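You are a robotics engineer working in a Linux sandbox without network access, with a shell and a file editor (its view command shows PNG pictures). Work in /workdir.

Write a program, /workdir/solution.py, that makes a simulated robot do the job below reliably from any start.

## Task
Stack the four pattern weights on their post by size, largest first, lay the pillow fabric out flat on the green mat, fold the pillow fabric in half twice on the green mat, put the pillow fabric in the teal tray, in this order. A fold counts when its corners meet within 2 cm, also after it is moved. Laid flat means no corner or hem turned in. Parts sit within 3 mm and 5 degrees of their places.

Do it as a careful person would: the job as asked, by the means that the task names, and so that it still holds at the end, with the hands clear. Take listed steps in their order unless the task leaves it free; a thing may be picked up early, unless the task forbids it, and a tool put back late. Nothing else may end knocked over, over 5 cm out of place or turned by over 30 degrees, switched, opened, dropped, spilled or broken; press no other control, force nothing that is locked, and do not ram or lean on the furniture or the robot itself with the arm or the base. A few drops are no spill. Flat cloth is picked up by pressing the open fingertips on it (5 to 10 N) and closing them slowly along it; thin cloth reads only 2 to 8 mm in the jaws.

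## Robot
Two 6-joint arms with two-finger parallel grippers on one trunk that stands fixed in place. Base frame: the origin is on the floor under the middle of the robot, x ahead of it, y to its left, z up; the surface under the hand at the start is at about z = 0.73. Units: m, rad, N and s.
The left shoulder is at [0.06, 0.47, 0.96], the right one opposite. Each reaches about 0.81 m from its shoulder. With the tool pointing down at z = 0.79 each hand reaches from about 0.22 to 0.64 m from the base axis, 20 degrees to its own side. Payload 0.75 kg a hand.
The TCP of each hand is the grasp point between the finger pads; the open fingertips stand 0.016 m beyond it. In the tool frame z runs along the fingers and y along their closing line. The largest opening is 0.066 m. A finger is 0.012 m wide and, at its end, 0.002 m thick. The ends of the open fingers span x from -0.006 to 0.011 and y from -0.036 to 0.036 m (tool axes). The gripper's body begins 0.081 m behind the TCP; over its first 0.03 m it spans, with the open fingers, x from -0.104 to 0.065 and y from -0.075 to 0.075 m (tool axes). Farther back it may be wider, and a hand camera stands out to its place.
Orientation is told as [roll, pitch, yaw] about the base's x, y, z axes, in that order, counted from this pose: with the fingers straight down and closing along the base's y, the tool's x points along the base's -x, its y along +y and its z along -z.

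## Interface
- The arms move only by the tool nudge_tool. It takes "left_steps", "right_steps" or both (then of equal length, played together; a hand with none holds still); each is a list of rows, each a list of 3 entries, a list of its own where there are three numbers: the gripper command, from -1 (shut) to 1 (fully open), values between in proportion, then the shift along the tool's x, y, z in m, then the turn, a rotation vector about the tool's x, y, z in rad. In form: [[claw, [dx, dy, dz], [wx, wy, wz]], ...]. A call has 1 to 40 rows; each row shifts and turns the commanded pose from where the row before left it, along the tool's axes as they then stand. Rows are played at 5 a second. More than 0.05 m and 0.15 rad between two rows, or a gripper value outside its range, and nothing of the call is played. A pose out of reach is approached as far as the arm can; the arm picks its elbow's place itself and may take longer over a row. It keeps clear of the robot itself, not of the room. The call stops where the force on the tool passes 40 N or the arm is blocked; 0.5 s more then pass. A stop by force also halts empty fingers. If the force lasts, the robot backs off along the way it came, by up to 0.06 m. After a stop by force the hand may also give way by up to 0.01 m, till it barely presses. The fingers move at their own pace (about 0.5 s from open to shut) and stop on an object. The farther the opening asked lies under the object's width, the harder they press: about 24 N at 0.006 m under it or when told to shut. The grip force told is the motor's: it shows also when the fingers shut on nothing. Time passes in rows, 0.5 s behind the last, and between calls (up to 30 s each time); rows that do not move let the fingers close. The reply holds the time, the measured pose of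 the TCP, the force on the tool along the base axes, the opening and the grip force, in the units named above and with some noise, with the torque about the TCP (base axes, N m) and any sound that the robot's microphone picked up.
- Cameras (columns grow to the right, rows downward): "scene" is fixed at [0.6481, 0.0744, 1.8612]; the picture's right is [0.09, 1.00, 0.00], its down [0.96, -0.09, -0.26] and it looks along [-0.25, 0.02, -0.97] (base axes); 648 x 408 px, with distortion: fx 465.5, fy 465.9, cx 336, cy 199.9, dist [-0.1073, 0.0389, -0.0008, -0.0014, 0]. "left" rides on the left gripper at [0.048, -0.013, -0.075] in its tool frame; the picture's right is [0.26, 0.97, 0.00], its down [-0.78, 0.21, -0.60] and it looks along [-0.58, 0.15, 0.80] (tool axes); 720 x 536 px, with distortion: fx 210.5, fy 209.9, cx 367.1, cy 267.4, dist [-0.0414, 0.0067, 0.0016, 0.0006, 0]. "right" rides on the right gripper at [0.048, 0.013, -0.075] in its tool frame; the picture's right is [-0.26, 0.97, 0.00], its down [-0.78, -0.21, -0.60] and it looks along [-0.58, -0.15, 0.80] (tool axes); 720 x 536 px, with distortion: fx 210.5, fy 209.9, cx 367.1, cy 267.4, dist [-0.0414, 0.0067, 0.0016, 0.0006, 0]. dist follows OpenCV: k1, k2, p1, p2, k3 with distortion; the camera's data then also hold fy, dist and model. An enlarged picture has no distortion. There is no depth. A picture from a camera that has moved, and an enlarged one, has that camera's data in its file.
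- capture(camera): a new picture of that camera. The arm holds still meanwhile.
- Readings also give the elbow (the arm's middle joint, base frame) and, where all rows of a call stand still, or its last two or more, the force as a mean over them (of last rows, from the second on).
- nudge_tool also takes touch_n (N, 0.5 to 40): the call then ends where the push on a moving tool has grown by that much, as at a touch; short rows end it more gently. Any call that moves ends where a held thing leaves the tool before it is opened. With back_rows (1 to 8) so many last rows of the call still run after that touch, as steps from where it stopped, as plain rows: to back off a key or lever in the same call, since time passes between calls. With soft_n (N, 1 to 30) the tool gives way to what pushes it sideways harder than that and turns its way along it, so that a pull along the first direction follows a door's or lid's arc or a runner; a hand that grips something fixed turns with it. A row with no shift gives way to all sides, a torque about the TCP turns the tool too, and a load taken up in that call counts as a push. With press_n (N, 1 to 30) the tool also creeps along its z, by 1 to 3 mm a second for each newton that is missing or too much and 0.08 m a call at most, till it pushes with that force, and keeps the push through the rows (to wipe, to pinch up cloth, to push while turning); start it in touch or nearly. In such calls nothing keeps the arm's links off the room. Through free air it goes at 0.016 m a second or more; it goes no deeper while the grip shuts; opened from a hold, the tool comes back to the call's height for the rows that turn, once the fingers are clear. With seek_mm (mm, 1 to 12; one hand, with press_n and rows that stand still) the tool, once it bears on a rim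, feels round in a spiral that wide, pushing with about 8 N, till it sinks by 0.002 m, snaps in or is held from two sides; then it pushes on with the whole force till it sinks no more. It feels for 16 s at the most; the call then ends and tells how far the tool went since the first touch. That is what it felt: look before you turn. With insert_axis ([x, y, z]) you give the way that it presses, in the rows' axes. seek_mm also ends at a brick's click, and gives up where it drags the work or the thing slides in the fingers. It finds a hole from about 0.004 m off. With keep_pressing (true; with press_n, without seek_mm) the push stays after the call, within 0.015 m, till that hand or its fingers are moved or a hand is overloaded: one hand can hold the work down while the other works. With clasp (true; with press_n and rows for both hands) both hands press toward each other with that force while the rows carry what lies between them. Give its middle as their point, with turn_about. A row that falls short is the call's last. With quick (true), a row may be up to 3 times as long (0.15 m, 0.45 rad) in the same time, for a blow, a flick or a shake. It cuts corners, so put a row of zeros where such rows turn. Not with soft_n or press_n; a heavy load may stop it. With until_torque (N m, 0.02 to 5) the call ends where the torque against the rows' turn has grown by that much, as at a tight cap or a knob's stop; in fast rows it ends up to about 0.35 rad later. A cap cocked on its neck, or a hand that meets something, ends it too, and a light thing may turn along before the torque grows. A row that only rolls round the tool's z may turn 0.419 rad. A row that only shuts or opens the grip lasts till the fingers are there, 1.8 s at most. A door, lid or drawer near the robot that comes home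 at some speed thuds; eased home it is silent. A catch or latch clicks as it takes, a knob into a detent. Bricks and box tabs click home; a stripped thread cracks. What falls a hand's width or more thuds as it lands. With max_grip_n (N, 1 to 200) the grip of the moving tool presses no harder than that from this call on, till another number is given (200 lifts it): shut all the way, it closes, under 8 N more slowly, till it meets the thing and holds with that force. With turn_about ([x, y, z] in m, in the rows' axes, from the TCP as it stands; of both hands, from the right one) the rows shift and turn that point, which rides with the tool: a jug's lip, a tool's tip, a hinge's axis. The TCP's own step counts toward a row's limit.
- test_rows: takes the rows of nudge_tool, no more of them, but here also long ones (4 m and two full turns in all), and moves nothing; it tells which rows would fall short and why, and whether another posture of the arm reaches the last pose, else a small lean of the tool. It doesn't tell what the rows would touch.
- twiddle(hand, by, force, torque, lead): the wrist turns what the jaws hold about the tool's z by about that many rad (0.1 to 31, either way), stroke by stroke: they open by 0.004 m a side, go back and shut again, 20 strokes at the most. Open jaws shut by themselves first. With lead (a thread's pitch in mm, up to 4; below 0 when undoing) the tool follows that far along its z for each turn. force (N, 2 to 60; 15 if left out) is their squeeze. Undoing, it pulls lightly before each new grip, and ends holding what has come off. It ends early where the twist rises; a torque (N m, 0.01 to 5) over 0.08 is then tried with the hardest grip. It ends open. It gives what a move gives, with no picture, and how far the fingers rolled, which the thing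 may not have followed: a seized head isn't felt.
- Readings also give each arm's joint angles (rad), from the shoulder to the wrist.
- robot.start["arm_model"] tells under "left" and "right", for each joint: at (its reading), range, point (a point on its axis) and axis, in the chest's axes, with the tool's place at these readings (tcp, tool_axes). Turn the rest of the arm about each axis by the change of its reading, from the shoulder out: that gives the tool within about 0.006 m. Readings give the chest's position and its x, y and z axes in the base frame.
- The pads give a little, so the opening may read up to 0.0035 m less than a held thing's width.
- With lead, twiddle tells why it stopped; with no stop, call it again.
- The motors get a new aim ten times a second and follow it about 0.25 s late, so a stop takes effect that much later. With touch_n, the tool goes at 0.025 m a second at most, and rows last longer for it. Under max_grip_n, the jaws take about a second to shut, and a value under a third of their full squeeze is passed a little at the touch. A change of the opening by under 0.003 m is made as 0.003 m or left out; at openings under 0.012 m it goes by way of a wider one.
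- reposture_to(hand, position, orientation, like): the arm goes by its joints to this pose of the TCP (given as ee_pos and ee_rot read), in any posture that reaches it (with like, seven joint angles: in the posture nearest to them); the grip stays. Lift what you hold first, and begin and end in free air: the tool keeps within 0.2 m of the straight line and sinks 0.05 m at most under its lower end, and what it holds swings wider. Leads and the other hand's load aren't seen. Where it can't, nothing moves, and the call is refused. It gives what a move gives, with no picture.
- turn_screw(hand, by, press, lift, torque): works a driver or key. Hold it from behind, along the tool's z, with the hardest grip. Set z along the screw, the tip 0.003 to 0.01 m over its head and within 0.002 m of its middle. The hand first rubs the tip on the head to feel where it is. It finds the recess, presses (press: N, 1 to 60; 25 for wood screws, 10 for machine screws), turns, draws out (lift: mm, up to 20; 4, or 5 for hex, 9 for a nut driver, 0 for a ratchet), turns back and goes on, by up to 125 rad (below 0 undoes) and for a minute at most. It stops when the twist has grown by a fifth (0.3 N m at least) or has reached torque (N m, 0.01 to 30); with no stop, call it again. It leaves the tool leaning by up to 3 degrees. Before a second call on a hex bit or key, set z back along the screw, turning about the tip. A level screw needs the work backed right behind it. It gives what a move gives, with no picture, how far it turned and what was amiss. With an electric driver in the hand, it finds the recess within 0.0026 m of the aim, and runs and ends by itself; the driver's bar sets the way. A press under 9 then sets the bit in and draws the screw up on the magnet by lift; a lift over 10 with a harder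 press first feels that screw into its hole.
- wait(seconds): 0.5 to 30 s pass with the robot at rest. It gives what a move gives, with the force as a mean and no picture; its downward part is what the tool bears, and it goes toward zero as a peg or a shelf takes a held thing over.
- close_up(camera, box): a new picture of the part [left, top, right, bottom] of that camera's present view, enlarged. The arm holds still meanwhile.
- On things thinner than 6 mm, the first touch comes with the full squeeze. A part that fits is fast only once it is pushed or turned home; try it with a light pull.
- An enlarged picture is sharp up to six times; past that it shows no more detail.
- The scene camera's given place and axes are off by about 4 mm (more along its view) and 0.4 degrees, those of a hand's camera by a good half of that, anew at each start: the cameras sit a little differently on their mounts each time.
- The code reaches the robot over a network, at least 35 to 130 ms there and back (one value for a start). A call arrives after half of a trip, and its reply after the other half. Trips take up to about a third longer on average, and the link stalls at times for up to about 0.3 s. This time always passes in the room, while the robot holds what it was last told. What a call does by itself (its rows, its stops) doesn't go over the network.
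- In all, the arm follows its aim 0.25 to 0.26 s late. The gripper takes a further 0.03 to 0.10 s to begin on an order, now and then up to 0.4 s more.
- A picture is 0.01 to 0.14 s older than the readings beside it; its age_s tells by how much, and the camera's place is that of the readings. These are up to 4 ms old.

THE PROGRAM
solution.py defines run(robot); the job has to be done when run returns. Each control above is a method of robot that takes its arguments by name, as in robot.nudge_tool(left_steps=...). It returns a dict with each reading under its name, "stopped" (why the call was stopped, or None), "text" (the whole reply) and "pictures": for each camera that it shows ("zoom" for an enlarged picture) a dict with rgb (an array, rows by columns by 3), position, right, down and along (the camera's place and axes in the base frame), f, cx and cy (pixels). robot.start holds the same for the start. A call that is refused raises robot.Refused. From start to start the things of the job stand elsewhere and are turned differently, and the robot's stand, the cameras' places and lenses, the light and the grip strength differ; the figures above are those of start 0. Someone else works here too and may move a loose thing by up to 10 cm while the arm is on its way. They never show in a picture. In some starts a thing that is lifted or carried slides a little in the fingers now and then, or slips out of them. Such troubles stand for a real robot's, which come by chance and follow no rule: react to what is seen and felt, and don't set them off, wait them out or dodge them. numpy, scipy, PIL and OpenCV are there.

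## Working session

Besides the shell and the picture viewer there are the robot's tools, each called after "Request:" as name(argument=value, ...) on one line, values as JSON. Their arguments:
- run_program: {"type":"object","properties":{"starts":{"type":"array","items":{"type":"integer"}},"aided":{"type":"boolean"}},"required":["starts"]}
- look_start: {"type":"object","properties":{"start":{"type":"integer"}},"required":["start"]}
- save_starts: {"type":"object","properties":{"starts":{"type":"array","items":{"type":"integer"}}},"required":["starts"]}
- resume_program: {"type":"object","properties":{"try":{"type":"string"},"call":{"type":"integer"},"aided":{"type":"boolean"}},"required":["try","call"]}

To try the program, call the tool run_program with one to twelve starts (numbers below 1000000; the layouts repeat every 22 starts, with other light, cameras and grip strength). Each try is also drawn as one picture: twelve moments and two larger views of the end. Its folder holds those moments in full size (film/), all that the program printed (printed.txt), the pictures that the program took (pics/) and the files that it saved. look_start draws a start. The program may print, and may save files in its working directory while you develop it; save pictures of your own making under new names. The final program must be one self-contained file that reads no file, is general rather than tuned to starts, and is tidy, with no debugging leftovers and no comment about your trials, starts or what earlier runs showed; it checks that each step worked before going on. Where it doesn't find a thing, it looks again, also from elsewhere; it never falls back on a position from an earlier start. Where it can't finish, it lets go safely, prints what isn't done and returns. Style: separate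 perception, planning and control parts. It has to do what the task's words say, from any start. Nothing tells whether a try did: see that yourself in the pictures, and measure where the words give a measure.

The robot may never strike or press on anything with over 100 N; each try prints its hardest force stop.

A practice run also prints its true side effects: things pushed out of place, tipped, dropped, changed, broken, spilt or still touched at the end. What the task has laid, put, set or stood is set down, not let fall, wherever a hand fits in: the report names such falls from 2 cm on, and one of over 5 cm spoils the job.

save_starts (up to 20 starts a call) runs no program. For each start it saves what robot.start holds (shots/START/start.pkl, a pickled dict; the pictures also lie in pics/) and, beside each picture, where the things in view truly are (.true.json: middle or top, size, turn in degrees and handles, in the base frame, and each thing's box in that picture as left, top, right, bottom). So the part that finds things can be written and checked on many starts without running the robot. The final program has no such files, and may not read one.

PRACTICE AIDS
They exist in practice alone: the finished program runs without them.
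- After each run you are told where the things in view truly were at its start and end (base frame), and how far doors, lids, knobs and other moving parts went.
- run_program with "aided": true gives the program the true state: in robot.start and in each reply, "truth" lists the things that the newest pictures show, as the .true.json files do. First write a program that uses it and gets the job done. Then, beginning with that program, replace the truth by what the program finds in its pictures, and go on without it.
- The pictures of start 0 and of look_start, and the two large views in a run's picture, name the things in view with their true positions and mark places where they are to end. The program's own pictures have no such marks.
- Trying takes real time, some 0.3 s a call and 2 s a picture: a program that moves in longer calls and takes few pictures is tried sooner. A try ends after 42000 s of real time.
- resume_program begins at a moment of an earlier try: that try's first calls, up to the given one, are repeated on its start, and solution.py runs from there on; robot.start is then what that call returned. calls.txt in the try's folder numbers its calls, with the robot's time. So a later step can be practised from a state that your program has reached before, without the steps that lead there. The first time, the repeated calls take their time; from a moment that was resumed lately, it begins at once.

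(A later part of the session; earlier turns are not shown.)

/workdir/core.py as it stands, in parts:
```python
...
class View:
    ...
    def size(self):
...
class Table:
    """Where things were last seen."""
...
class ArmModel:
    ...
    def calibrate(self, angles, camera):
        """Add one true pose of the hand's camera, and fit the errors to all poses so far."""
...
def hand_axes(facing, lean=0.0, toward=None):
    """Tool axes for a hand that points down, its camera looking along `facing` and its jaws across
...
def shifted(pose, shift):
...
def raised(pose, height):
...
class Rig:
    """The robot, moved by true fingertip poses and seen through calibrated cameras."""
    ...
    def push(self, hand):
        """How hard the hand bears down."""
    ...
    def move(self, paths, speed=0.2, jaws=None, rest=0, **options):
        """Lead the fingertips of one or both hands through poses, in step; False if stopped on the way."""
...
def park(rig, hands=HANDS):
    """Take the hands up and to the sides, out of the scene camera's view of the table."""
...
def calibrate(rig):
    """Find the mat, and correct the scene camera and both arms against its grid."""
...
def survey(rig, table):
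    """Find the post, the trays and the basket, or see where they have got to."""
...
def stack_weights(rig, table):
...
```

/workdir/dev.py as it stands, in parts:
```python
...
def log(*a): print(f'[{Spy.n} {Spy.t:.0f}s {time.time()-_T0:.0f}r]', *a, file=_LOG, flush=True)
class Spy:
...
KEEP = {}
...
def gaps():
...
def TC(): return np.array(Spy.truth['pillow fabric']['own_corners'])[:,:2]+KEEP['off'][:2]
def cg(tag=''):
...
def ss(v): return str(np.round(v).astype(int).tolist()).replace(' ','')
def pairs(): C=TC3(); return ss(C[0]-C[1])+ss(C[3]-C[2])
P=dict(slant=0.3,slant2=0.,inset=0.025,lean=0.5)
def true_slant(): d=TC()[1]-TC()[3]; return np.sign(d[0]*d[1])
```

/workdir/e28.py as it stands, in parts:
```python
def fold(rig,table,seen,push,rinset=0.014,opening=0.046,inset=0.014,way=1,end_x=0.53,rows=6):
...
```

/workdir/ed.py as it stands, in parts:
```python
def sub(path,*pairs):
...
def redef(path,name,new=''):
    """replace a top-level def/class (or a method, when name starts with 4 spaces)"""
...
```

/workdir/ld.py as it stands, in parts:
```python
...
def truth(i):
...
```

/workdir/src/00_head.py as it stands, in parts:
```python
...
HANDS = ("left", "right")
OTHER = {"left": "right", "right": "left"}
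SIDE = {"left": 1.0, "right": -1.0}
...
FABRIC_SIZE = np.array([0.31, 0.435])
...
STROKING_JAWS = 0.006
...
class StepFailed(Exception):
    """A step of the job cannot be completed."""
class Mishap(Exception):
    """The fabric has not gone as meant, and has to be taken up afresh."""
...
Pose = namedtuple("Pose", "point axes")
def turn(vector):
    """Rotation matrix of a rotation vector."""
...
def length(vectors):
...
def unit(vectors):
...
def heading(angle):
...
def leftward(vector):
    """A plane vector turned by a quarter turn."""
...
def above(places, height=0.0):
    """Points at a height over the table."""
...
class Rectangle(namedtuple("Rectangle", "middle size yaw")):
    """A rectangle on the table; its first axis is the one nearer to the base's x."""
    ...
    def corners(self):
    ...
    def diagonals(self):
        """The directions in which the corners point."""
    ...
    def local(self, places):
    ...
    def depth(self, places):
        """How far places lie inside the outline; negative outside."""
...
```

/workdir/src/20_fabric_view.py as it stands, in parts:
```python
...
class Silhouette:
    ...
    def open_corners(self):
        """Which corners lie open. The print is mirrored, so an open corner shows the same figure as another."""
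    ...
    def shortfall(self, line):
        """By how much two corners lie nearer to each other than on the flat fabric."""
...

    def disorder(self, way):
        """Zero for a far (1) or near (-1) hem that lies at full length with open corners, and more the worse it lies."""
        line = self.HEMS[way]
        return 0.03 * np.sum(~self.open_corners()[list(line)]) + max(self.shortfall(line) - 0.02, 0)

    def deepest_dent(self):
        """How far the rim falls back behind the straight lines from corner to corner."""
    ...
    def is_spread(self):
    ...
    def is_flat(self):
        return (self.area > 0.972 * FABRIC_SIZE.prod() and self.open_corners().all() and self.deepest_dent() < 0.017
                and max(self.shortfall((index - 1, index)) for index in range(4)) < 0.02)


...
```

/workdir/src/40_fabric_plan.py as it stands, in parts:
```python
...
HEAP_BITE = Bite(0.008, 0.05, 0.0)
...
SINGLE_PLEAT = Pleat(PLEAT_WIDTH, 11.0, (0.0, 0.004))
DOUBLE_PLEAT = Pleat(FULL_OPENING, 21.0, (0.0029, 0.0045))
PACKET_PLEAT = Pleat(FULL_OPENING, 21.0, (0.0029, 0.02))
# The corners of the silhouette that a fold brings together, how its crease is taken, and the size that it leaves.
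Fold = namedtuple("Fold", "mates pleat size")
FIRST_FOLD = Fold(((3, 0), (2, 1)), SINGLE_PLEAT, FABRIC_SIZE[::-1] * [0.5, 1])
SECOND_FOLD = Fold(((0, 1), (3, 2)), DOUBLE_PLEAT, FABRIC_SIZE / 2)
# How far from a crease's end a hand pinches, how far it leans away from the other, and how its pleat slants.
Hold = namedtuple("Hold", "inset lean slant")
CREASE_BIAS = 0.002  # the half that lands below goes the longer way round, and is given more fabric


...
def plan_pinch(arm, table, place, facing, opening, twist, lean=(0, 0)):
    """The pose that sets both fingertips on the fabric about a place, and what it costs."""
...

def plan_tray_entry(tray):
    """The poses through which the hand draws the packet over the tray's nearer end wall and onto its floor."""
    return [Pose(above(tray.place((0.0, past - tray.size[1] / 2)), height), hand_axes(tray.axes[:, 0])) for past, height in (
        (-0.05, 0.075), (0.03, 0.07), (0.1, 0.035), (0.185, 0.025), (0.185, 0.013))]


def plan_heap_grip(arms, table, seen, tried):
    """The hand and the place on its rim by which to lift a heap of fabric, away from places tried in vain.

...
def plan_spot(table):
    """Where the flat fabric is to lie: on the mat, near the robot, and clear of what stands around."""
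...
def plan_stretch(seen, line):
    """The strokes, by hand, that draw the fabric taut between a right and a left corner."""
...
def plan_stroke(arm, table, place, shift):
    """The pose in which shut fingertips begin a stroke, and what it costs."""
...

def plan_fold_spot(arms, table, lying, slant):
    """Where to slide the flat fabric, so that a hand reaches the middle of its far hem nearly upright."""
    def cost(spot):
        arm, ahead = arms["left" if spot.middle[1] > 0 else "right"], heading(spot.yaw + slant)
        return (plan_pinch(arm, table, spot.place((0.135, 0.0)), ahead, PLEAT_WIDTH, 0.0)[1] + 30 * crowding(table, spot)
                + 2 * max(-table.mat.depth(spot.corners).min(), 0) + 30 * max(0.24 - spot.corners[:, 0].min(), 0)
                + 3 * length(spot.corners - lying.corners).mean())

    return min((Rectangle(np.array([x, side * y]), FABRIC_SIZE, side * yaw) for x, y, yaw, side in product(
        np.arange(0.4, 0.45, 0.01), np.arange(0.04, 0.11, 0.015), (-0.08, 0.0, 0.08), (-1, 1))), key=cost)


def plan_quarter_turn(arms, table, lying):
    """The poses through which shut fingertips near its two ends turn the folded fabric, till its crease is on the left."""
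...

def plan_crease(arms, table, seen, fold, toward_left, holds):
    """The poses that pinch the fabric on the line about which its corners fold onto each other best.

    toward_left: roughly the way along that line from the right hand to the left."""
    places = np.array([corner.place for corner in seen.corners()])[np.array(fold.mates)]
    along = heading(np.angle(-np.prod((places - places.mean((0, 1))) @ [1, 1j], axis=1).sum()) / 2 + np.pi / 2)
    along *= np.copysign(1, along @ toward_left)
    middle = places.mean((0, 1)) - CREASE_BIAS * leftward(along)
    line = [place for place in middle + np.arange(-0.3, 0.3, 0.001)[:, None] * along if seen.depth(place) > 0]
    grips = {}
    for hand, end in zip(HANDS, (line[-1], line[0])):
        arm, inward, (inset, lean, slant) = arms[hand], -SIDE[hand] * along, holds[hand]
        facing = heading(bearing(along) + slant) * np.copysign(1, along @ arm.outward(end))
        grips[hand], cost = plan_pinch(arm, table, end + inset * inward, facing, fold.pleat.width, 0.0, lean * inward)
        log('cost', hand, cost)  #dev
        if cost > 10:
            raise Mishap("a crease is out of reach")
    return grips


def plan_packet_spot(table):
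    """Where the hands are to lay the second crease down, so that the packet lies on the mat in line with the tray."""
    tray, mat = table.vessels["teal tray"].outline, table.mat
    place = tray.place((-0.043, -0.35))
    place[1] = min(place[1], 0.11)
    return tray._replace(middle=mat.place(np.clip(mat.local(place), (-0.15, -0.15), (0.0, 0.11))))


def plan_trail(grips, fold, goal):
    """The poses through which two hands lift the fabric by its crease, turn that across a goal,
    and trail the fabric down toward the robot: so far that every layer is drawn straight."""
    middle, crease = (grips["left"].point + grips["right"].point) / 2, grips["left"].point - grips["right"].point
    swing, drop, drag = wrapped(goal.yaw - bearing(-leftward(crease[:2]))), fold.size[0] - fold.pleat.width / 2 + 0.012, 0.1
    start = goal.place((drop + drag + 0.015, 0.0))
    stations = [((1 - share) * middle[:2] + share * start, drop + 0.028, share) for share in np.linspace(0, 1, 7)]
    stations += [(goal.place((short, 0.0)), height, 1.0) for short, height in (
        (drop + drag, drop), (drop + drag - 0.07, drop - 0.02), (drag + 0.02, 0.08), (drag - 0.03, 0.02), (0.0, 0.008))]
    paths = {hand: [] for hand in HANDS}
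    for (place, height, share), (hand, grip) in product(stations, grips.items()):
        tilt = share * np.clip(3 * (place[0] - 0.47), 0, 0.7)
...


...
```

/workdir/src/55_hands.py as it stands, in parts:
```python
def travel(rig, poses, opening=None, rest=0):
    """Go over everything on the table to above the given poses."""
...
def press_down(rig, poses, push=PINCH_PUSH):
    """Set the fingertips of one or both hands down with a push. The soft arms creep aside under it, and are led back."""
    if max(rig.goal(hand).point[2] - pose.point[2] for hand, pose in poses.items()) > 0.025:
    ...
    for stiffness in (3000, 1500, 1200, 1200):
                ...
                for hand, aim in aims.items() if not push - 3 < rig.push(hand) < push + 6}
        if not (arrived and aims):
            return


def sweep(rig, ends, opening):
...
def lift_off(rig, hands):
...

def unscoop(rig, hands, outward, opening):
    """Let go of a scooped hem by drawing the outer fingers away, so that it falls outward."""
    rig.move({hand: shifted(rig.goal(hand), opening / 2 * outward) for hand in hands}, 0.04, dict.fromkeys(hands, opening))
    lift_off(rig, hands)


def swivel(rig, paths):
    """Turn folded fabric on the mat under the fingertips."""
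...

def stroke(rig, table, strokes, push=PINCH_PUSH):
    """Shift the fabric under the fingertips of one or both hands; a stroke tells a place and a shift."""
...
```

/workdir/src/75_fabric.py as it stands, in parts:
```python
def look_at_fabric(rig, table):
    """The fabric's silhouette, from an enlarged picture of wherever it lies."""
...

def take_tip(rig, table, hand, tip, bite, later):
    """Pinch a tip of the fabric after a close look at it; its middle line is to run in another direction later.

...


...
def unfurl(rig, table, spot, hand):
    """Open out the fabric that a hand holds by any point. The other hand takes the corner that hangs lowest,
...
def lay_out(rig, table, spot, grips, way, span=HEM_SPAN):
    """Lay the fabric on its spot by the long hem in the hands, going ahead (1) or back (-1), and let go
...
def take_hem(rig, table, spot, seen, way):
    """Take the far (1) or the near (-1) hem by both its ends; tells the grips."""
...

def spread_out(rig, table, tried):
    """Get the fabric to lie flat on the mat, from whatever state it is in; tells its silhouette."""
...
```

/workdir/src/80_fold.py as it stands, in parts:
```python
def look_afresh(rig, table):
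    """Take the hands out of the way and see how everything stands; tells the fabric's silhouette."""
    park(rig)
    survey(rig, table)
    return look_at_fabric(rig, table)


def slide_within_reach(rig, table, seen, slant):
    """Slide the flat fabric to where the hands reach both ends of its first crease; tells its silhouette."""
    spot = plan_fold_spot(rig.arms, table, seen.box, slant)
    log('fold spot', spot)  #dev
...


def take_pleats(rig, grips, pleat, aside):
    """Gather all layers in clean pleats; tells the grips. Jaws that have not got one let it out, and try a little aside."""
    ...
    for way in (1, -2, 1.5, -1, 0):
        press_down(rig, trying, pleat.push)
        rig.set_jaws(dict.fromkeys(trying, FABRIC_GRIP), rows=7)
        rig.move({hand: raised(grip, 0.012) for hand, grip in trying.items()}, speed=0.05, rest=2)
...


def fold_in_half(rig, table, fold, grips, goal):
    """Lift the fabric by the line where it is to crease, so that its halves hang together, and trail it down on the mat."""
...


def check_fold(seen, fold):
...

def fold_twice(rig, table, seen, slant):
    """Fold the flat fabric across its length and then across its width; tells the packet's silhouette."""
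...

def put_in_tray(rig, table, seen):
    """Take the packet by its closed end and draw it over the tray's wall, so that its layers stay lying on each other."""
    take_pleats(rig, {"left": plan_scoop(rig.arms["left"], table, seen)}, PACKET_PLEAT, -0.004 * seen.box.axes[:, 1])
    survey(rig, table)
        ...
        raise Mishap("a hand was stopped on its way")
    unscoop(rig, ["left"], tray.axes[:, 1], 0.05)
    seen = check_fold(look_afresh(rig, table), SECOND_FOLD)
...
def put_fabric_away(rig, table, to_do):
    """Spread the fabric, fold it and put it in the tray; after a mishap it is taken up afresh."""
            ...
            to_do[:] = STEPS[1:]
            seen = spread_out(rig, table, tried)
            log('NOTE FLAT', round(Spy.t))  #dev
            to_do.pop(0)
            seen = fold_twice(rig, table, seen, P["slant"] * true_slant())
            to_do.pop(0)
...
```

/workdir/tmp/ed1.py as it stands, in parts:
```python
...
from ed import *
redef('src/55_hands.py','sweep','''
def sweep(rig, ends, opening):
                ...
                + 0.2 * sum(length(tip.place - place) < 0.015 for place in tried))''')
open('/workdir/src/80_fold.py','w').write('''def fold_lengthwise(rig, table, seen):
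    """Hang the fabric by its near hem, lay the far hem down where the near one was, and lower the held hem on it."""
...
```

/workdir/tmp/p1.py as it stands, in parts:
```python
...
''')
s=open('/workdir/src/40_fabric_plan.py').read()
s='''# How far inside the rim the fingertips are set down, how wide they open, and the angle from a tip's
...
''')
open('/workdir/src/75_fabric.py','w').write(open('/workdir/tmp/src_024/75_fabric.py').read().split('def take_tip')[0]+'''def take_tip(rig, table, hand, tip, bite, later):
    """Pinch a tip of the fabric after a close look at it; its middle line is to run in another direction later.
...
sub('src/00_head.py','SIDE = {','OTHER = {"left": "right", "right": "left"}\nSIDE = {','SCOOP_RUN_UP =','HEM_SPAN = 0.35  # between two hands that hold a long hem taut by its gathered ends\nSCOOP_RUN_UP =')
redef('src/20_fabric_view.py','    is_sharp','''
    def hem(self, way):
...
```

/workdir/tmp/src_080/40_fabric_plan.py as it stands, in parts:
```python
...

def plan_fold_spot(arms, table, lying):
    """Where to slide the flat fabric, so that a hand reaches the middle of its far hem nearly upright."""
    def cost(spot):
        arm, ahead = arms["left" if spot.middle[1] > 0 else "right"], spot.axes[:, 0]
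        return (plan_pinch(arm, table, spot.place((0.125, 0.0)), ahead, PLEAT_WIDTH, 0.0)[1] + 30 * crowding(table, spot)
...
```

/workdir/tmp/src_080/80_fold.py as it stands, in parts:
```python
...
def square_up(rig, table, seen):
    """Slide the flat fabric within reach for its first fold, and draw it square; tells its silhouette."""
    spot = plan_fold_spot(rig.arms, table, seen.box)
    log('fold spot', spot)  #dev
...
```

```bash
cd /workdir; cp -r src tmp/src_092; sed -n 46,60p src/00_head.py; grep -n "def park" -A14 src/*.py; python3 - <<'E'
from ed import *
P='src/40_fabric_plan.py'
sub(P,'def plan_fold_spot(arms, table, lying, slant):','def plan_fold_spot(arms, table, lying):',', heading(spot.yaw + slant)',', spot.axes[:, 0]',
'''# How far from a crease's end a hand pinches, how far it leans away from the other, and how its pleat slants.
Hold = namedtuple("Hold", "inset lean slant")
CREASE_BIAS = 0.002  # the half that lands below goes the longer way round, and is given more fabric
''','''# How far from a crease's end a hand pinches, how far it leans away from the other hand,
# and how far it keeps to that side of the crease which lies ahead, with the left hand to the left.
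Hold = namedtuple("Hold", "inset lean bias")
''','np.arange(0.4, 0.45, 0.01)','np.arange(0.41, 0.45, 0.01)')
redef(P,'plan_crease','''def plan_crease(arm, table, seen, ends, pleat, hold):
    """The pose that pinches the fabric near the first end of a crease; the ends are listed from its arm's on."""
    inward = unit(ends[1] - ends[0])
    end = next(place for place in ends[0] + np.arange(-0.03, 0.2, 0.001)[:, None] * inward if seen.depth(place) > 0)
    place = end + hold.inset * inward + np.sign(arm.shoulder[1]) * hold.bias * leftward(inward)
    pose, cost = plan_pinch(arm, table, place, inward * np.copysign(1, inward @ arm.outward(end)), pleat.width, 0.0,
                            hold.lean * inward)
    log('cost', cost, pose.point, pose.axes[:, 2])  #dev
    if cost > 10:
        raise Mishap("a crease is out of reach")
    return pose


def plan_first_crease(arms, table, seen, skew):
    """The poses that pinch the middles of the long hems. The near hand makes room for the far one."""
    far = "left" if seen.middle[1] > 0 else "right"
    ends = np.array([corner.place for corner in seen.corners()])[np.array([(1, 2), (0, 3)])].mean(1)
    grips = {far: plan_crease(arms[far], table, seen, ends, SINGLE_PLEAT, Hold(0.03, 0.0, P["b1"] + P["t1"] * skew * SIDE[far]))}
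    lean = min(length(grips[far].axes[:2, 2]) + 0.1, 5 * (ends[1, 0] - 0.2))
    hold = Hold(0.025, lean, P["b1"] - P["t1"] * skew * SIDE[far])
    return {**grips, OTHER[far]: plan_crease(arms[OTHER[far]], table, seen, ends[::-1], SINGLE_PLEAT, hold)}


def plan_second_crease(arms, table, seen, skew):
    """The poses that pinch the middles of the first crease and of the short hems."""
    ends = np.array([corner.place for corner in seen.corners()])[np.array([(2, 3), (0, 1)])].mean(1)
    holds = {"left": Hold(0.011, 0.1, skew * P["bl"]), "right": Hold(P["inset"], P["lean"], skew * P["br"])}
    return {hand: plan_crease(arms[hand], table, seen, ends[::int(SIDE[hand])], DOUBLE_PLEAT, holds[hand]) for hand in HANDS}
''')
sub(P,'''# The corners of the silhouette that a fold brings together, how its crease is taken, and the size that it leaves.
Fold = namedtuple("Fold", "mates pleat size")
FIRST_FOLD = Fold(((3, 0), (2, 1)), SINGLE_PLEAT, FABRIC_SIZE[::-1] * [0.5, 1])
SECOND_FOLD = Fold(((0, 1), (3, 2)), DOUBLE_PLEAT, FABRIC_SIZE / 2)''','''# How a fold's crease is taken, and the size that it leaves.
Fold = namedtuple("Fold", "pleat size")
FIRST_FOLD = Fold(SINGLE_PLEAT, FABRIC_SIZE[::-1] * [0.5, 1])
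SECOND_FOLD = Fold(DOUBLE_PLEAT, FABRIC_SIZE / 2)''')
redef(P,'plan_packet_spot','''def plan_packet_spot(table, way):
    """Where the hands are to lay the second crease down, going ahead (1) or back (-1),
    so that the packet lies on the mat in line with the tray."""
    tray, mat = table.vessels["teal tray"].outline, table.mat
    place = tray.place((0.043 * way, -0.35))
    place[1] = min(place[1], 0.11)
    return tray._replace(middle=mat.place(np.clip(mat.local(place), (-0.15 if way < 0 else 0.02, -0.15), (0.05, 0.11))))
''')
sub(P,'def plan_trail(grips, fold, goal):','def plan_trail(grips, fold, goal, way):',
'and trail the fabric down toward the robot: so far that every layer is drawn straight.','and trail the fabric down going ahead (1) or back (-1): so far that every layer is drawn straight.',
'start = goal.place((drop + drag + 0.015, 0.0))','start = goal.place((-way * (drop + drag + 0.015), 0.0))','goal.place((short, 0.0)), height, 1.0)','goal.place((-way * short, 0.0)), height, 1.0)')
redef(P,'plan_tray_entry','''def plan_tray_entry(tray):
    """The poses through which the hand draws the packet over the tray's nearer end wall and onto its floor.

    The fingers end up leaning, so that they clear the far wall and the held end falls outward."""
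    ahead = tray.axes[:, 0]
    return [Pose(above(tray.place((0.0, past - tray.size[1] / 2)), height), turn(lean * np.r_[ahead, 0]) @ hand_axes(ahead))
            for past, height, lean in ((-0.05, 0.075, 0.0), (0.03, 0.07, 0.0), (0.1, 0.035, 0.2), (0.2, 0.025, 0.35), (0.2, 0.013, 0.35))]
''')
sub(P,'def plan_fold_spot(','''def plan_rub(arms, table, seen, index):
    """How to roll a turned-in corner open: the hand that rubs outward over it, its shift, and where both hands
    begin, as the other one holds the fabric down; None if they cannot get there."""
    hand, corner, outward = HANDS[index < 2], seen.corners()[index].place, seen.box.diagonals[index]
    plans = {OTHER[hand]: plan_stroke(arms[OTHER[hand]], table, corner - 0.28 * outward, np.zeros(2)),
             hand: plan_stroke(arms[hand], table, corner - 0.035 * outward, 0.065 * outward)}
    if max(cost for _, cost in plans.values()) < 10:
        return hand, 0.065 * outward, {side: pose for side, (pose, _) in plans.items()}
    return None


def plan_fold_spot(''')
H='src/55_hands.py'
sub(H,'''        if not (arrived and aims):
            return
''','''        if not (arrived and aims):
            break
    return arrived
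''','''    """Set the fingertips of one or both hands down with a push. The soft arms creep aside under it, and are led back."""''','''    """Set the fingertips of one or both hands down with a push; False if they are stopped on the way.

    The soft arms creep aside under the push, and are led back."""''')
redef(H,'unscoop','''def unscoop(rig, hands, outward, opening):
    """Let go of a crease by drawing the outer fingers away, so that it falls outward."""
    poses = {hand: rig.goal(hand) for hand in hands}
    rig.move({hand: Pose(point + np.copysign(opening / 2, axes[:2, 1] @ outward) * axes[:, 1], axes)
              for hand, (point, axes) in poses.items()}, 0.04, dict.fromkeys(hands, opening))
    lift_off(rig, hands)
''')
sub(H,'def stroke(rig','''def rub(rig, hand, shift, starts):
    """Hold the fabric down with one hand, and let the other one's fingertips slide lightly over it."""
    if travel(rig, starts, STROKING_JAWS):
        press_down(rig, {OTHER[hand]: starts[OTHER[hand]]}, 16.0)
        press_down(rig, {hand: starts[hand]}, 5.0)
        rig.move({hand: shifted(rig.goal(hand), shift)}, speed=0.04)
        lift_off(rig, HANDS)


def stroke(rig''')
F='src/75_fabric.py'
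redef(F,'spread_out','''def smooth(rig, table, seen):
    """Stretch slack lines and rub turned-in corners open, each once at most; tells the fabric's silhouette."""
    done = []
    while seen.is_spread():
        gaps(); log('NOTE', ''.join('xo'[int(o)] for o in seen.open_corners()), round(1000 * seen.deepest_dent()), round(1000 * table.mat.depth(seen.rim).min()))  #dev
        opened = seen.open_corners()
        slack = [line for line in (*seen.HEMS.values(), *seen.DIAGONALS)
                 if line not in done and seen.shortfall(line) > 0.012 and opened[list(line)].all()]
        tucked = [index for index in range(4) if index not in done and not opened[index]]
        if seen.worst_shortfall() > 0.04 or opened.sum() < 2:
            break
        if tucked:
            done.append(tucked[0])
            plan = plan_rub(rig.arms, table, seen, tucked[0])
            log('NOTE rub', tucked[0], plan is not None)  #dev
            if plan:
                rub(rig, *plan)
        elif slack and opened.all():
            done.append(max(slack, key=seen.shortfall))
            log('NOTE stretch', *done[-1])  #dev
            stroke(rig, table, plan_stretch(seen, done[-1]))
        else:
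            break
        seen = look_afresh(rig, table)
    return seen


def spread_out(rig, table, tried):
    """Get the fabric to lie flat on the mat, from whatever state it is in.

    Tells its silhouette, and which way it goes askew by itself."""
    way = 1
    for _ in range(8):
        seen = look_afresh(rig, table)
        skew = seen.skew()
        seen, spot = smooth(rig, table, seen), plan_spot(table)
        if table.mat.depth(seen.rim).min() > -0.003 and seen.is_flat():
            return seen, skew
        if Spy.t > KEEP.get('limit', 1e9): raise StepFailed('time')  #dev
        if seen.is_spread():
            way = min((-1, 1), key=lambda option: seen.disorder(option) + 0.005 * (option == way))
            log('NOTE relay', way)  #dev
            if not lay_out(rig, table, spot, take_hem(rig, table, spot, seen, way), way).is_spread():
                raise Mishap("a corner has slipped out")
        else:
            hand, tip = plan_heap_grip(rig.arms, table, seen, tried)
            tried.append(tip.place)
            take_tip(rig, table, hand, tip, HEAP_BITE, tip.inward)
            unfurl(rig, table, spot, hand)
    raise Mishap("the fabric does not lie flat")
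''')
sub(F,'def take_tip(','''def look_afresh(rig, table):
    """Take the hands out of the way and see how everything stands; tells the fabric's silhouette."""
    park(rig)
    survey(rig, table)
    return look_at_fabric(rig, table)


def take_tip(''')
V='src/20_fabric_view.py'
sub(V,'''    def disorder(self''','''    def worst_shortfall(self):
        return max(self.shortfall((index - 1, index)) for index in range(4))

    def skew(self):
        """1 if the diagonal from the near right corner is the longer one, or else -1."""
        return 1 if self.shortfall(self.DIAGONALS[0]) < self.shortfall(self.DIAGONALS[1]) else -1

    def disorder(self''','and max(self.shortfall((index - 1, index)) for index in range(4)) < 0.02)','and self.worst_shortfall() < 0.02)')
G='src/80_fold.py'
s=open(G).read(); s=s[s.index('def slide_within_reach'):]; open(G,'w').write(s)
sub(G,'def slide_within_reach(rig, table, seen, slant):','def slide_within_reach(rig, table, seen):','plan_fold_spot(rig.arms, table, seen.box, slant)','plan_fold_spot(rig.arms, table, seen.box)',
'''        press_down(rig, trying, pleat.push)
''','''        if not press_down(rig, trying, pleat.push):
            raise Mishap("a hand was stopped on its way")
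''','''            seen = spread_out(rig, table, tried)
            log('NOTE FLAT', round(Spy.t))  #dev''','''            seen, skew = spread_out(rig, table, tried)
            log('NOTE FLAT', round(Spy.t), skew, true_slant()); draw(rig)  #dev''','fold_twice(rig, table, seen, P["slant"] * true_slant())','fold_twice(rig, table, seen, skew)',
'unscoop(rig, ["left"], tray.axes[:, 1], 0.05)','unscoop(rig, ["left"], tray.axes[:, 1], 0.04)',
'''            put_in_tray(rig, table, seen)
''','''            put_in_tray(rig, table, seen)
            if Spy.t < KEEP.get('again', 0): continue  #dev
''')
redef(G,'fold_in_half','''def fold_in_half(rig, table, fold, grips, goal, way):
    """Lift the fabric by the line where it is to crease, so that its halves hang together, and trail it down on the mat."""
    grips = take_pleats(rig, grips, fold.pleat, 0.004 * unit(grips["left"].point - grips["right"].point)[:2])
    for paths in plan_trail(grips, fold, goal, way):
        if not rig.move(paths, speed=0.12, rest=2):
            raise Mishap("a hand was stopped on its way")
        swing_test(rig, fold); cg()  #dev
    unscoop(rig, HANDS, way * goal.axes[:, 0], 0.03)
    return check_fold(look_afresh(rig, table), fold)
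''')
redef(G,'fold_twice','''def fold_twice(rig, table, seen, skew):
    """Fold the flat fabric across its length and then across its width; tells the packet's silhouette.

    Askew fabric leaves the lower layer standing out at one end, which meets its mates best if it lands on top."""
    seen = slide_within_reach(rig, table, seen)
    goal = Rectangle(table.mat.place((-0.165, 0.0)) * [1, 0.5], None, 0.0)
    seen = fold_in_half(rig, table, FIRST_FOLD, plan_first_crease(rig.arms, table, seen, skew), goal, -1)
    swivel(rig, plan_quarter_turn(rig.arms, table, seen.box))
    grips = plan_second_crease(rig.arms, table, look_afresh(rig, table), skew)
    cg('SW')  #dev
    return fold_in_half(rig, table, SECOND_FOLD, grips, plan_packet_spot(table, -skew), -skew)
''')
s=open('dev.py').read(); s=s[:s.index('P=dict(slant')]+'''P=dict(b1=0.002,t1=0.,bl=0.002,br=0.002,inset=0.025,lean=0.5,swing=0)
CHOICES={}
def draw(rig):
    rng=KEEP.setdefault('rng',np.random.default_rng(int(rig.scene.focal[0]*100)+KEEP.get('seed',0)))
    for k,v in CHOICES.items(): P[k]=v[rng.integers(len(v))]
    log('NOTE P',' '.join(f'{k}={P[k]}' for k in CHOICES))
def swing_test(rig,fold):
    g={h:rig.goal(h) for h in HANDS}
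    if P['swing'] and fold is FIRST_FOLD and g['left'].point[2]>0.85:
        cg('pre'); rig.move({h:[raised(shifted(g[h],[d,0]),0.02) for d in [0,-0.092]*4] for h in HANDS},speed=0.24,rest=4); rig.move(g,speed=0.1,rest=3)
def true_slant():
    if not Spy.truth: return ''
    d=TC()[1]-TC()[3]; return np.sign(d[0]*d[1])
'''; open('dev.py','w').write(s)
E
cat > e38.py <<'E'
def main(robot):
    rig=Rig(robot); table=Table(calibrate(rig)); KEEP.update(limit=V.get('limit',300),again=V.get('again',0),seed=V.get('seed',0)); CHOICES.update(V.get('choices',{})); P.update(V.get('P',{}))
    try:
        if V.get('weights'):
            park(rig); survey(rig,table); stack_weights(rig,table); Q=np.array(Spy.truth['weight post']['centre'])
            log('NOTE W',[ss(1000*(np.array(Spy.truth[n+' pattern weight']['centre'])-[*Q[:2],0.73])) for n in ('large','medium','small','tiny')])
        put_fabric_away(rig,table,[]); log('NOTE DONE',round(Spy.t))
    except StepFailed as e: log('NOTE FAILED',e)
E
grep "fabric \[\[" runs/069_start7/log.txt | sed -n '5,7p' | cut -c1-150; grep -h "open" runs/069_start[379]/log.txt | grep -o "open [0-9.]*" | tr '\n' ' '
```

```text
TOOL_DOWN = np.diag([-1.0, 1.0, -1.0])
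UP = np.array([0.0, 0.0, 1.0])


class StepFailed(Exception):
    """A step of the job cannot be completed."""


class Mishap(Exception):
    """The fabric has not gone as meant, and has to be taken up afresh."""


# ======================================================================== geometry

Pose = namedtuple("Pose", "point axes")
src/60_calib.py:3:def park(rig, hands=HANDS):
src/60_calib.py-4-    """Take the hands up and to the sides, out of the scene camera's view of the table."""
src/60_calib.py-5-    for _ in range(3):
src/60_calib.py-6-        paths = {}
src/60_calib.py-7-        for hand in hands:
src/60_calib.py-8-            arm, now = rig.arms[hand], rig.goal(hand)
src/60_calib.py-9-            facing = heading(-SIDE[hand] * 1.2)
src/60_calib.py-10-            end = Pose(above(arm.shoulder[:2] + 0.27 * facing, 0.27), hand_axes(facing))
src/60_calib.py-11-            halfway = blend(now, end, 0.3)
src/60_calib.py-12-            paths[hand] = [Pose(np.r_[halfway.point[:2], max(halfway.point[2], TABLE_Z + 0.18)], halfway.axes), end]
src/60_calib.py-13-        if rig.move(paths, speed=0.23):
src/60_calib.py-14-            return
src/60_calib.py-15-    raise StepFailed("an arm is held up")
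src/60_calib.py-16-
src/60_calib.py-17-
[81 113s 358r]    fabric [[0.659, -0.241, 1.06], [0.673, 0.123, 1.043], [0.715, 0.196, 0.814], [0.677, -0.232, 0.814]] open 0.13 top 1.092 {}
[82 119s 374r]    fabric [[0.311, -0.247, 0.764], [0.31, 0.135, 0.738], [0.616, 0.193, 0.731], [0.605, -0.244, 0.732]] open 0.92 top 0.78 {}
[84 119s 377r]    fabric [[0.311, -0.247, 0.764], [0.31, 0.135, 0.738], [0.616, 0.193, 0.731], [0.605, -0.244, 0.732]] open 0.92 top 0.78 {}
open 0.28 open 0.17 open 0.3 open 0.34 open 0.14 open 0.93 open 0.93 open 0.96 open 1.0 open 1.0 open 1.0 open 1.0 open 1.0 open 0.99 open 0.99 open 0.17 open 0.96 open 0.96 open 0.98 open 1.0 open 1.0 open 1.0 open 1.0 open 1.0 open 1.0 open 0.99 open 0.99 open 0.99 open 0.99 open 0.99 open 0.99 open 0.99 open 0.27 open 0.17 open 0.36 open 0.4 open 0.13 open 0.92 open 0.92 open 0.96 open 0.98 open 0.99 open 0.98 open 0.51 open 0.52 open 0.28 open 0.27 open 0.27 open 0.14 open 0.37 open 0.42 open 0.14 open 0.94 open 0.94 open 0.97 open 1.0 open 1.0 open 1.0 open 1.0 open 1.0 open 0.99 open 0.99 open 0.99 open 1.0 open 0.98 open 1.0 open 0.99 open 0.99 open 0.13 open 0.93 open 0.93 open 0.98 open 0.98 open 0.98 open 0.99 open 0.51 open 0.52 open 0.27 open 0.27 
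```

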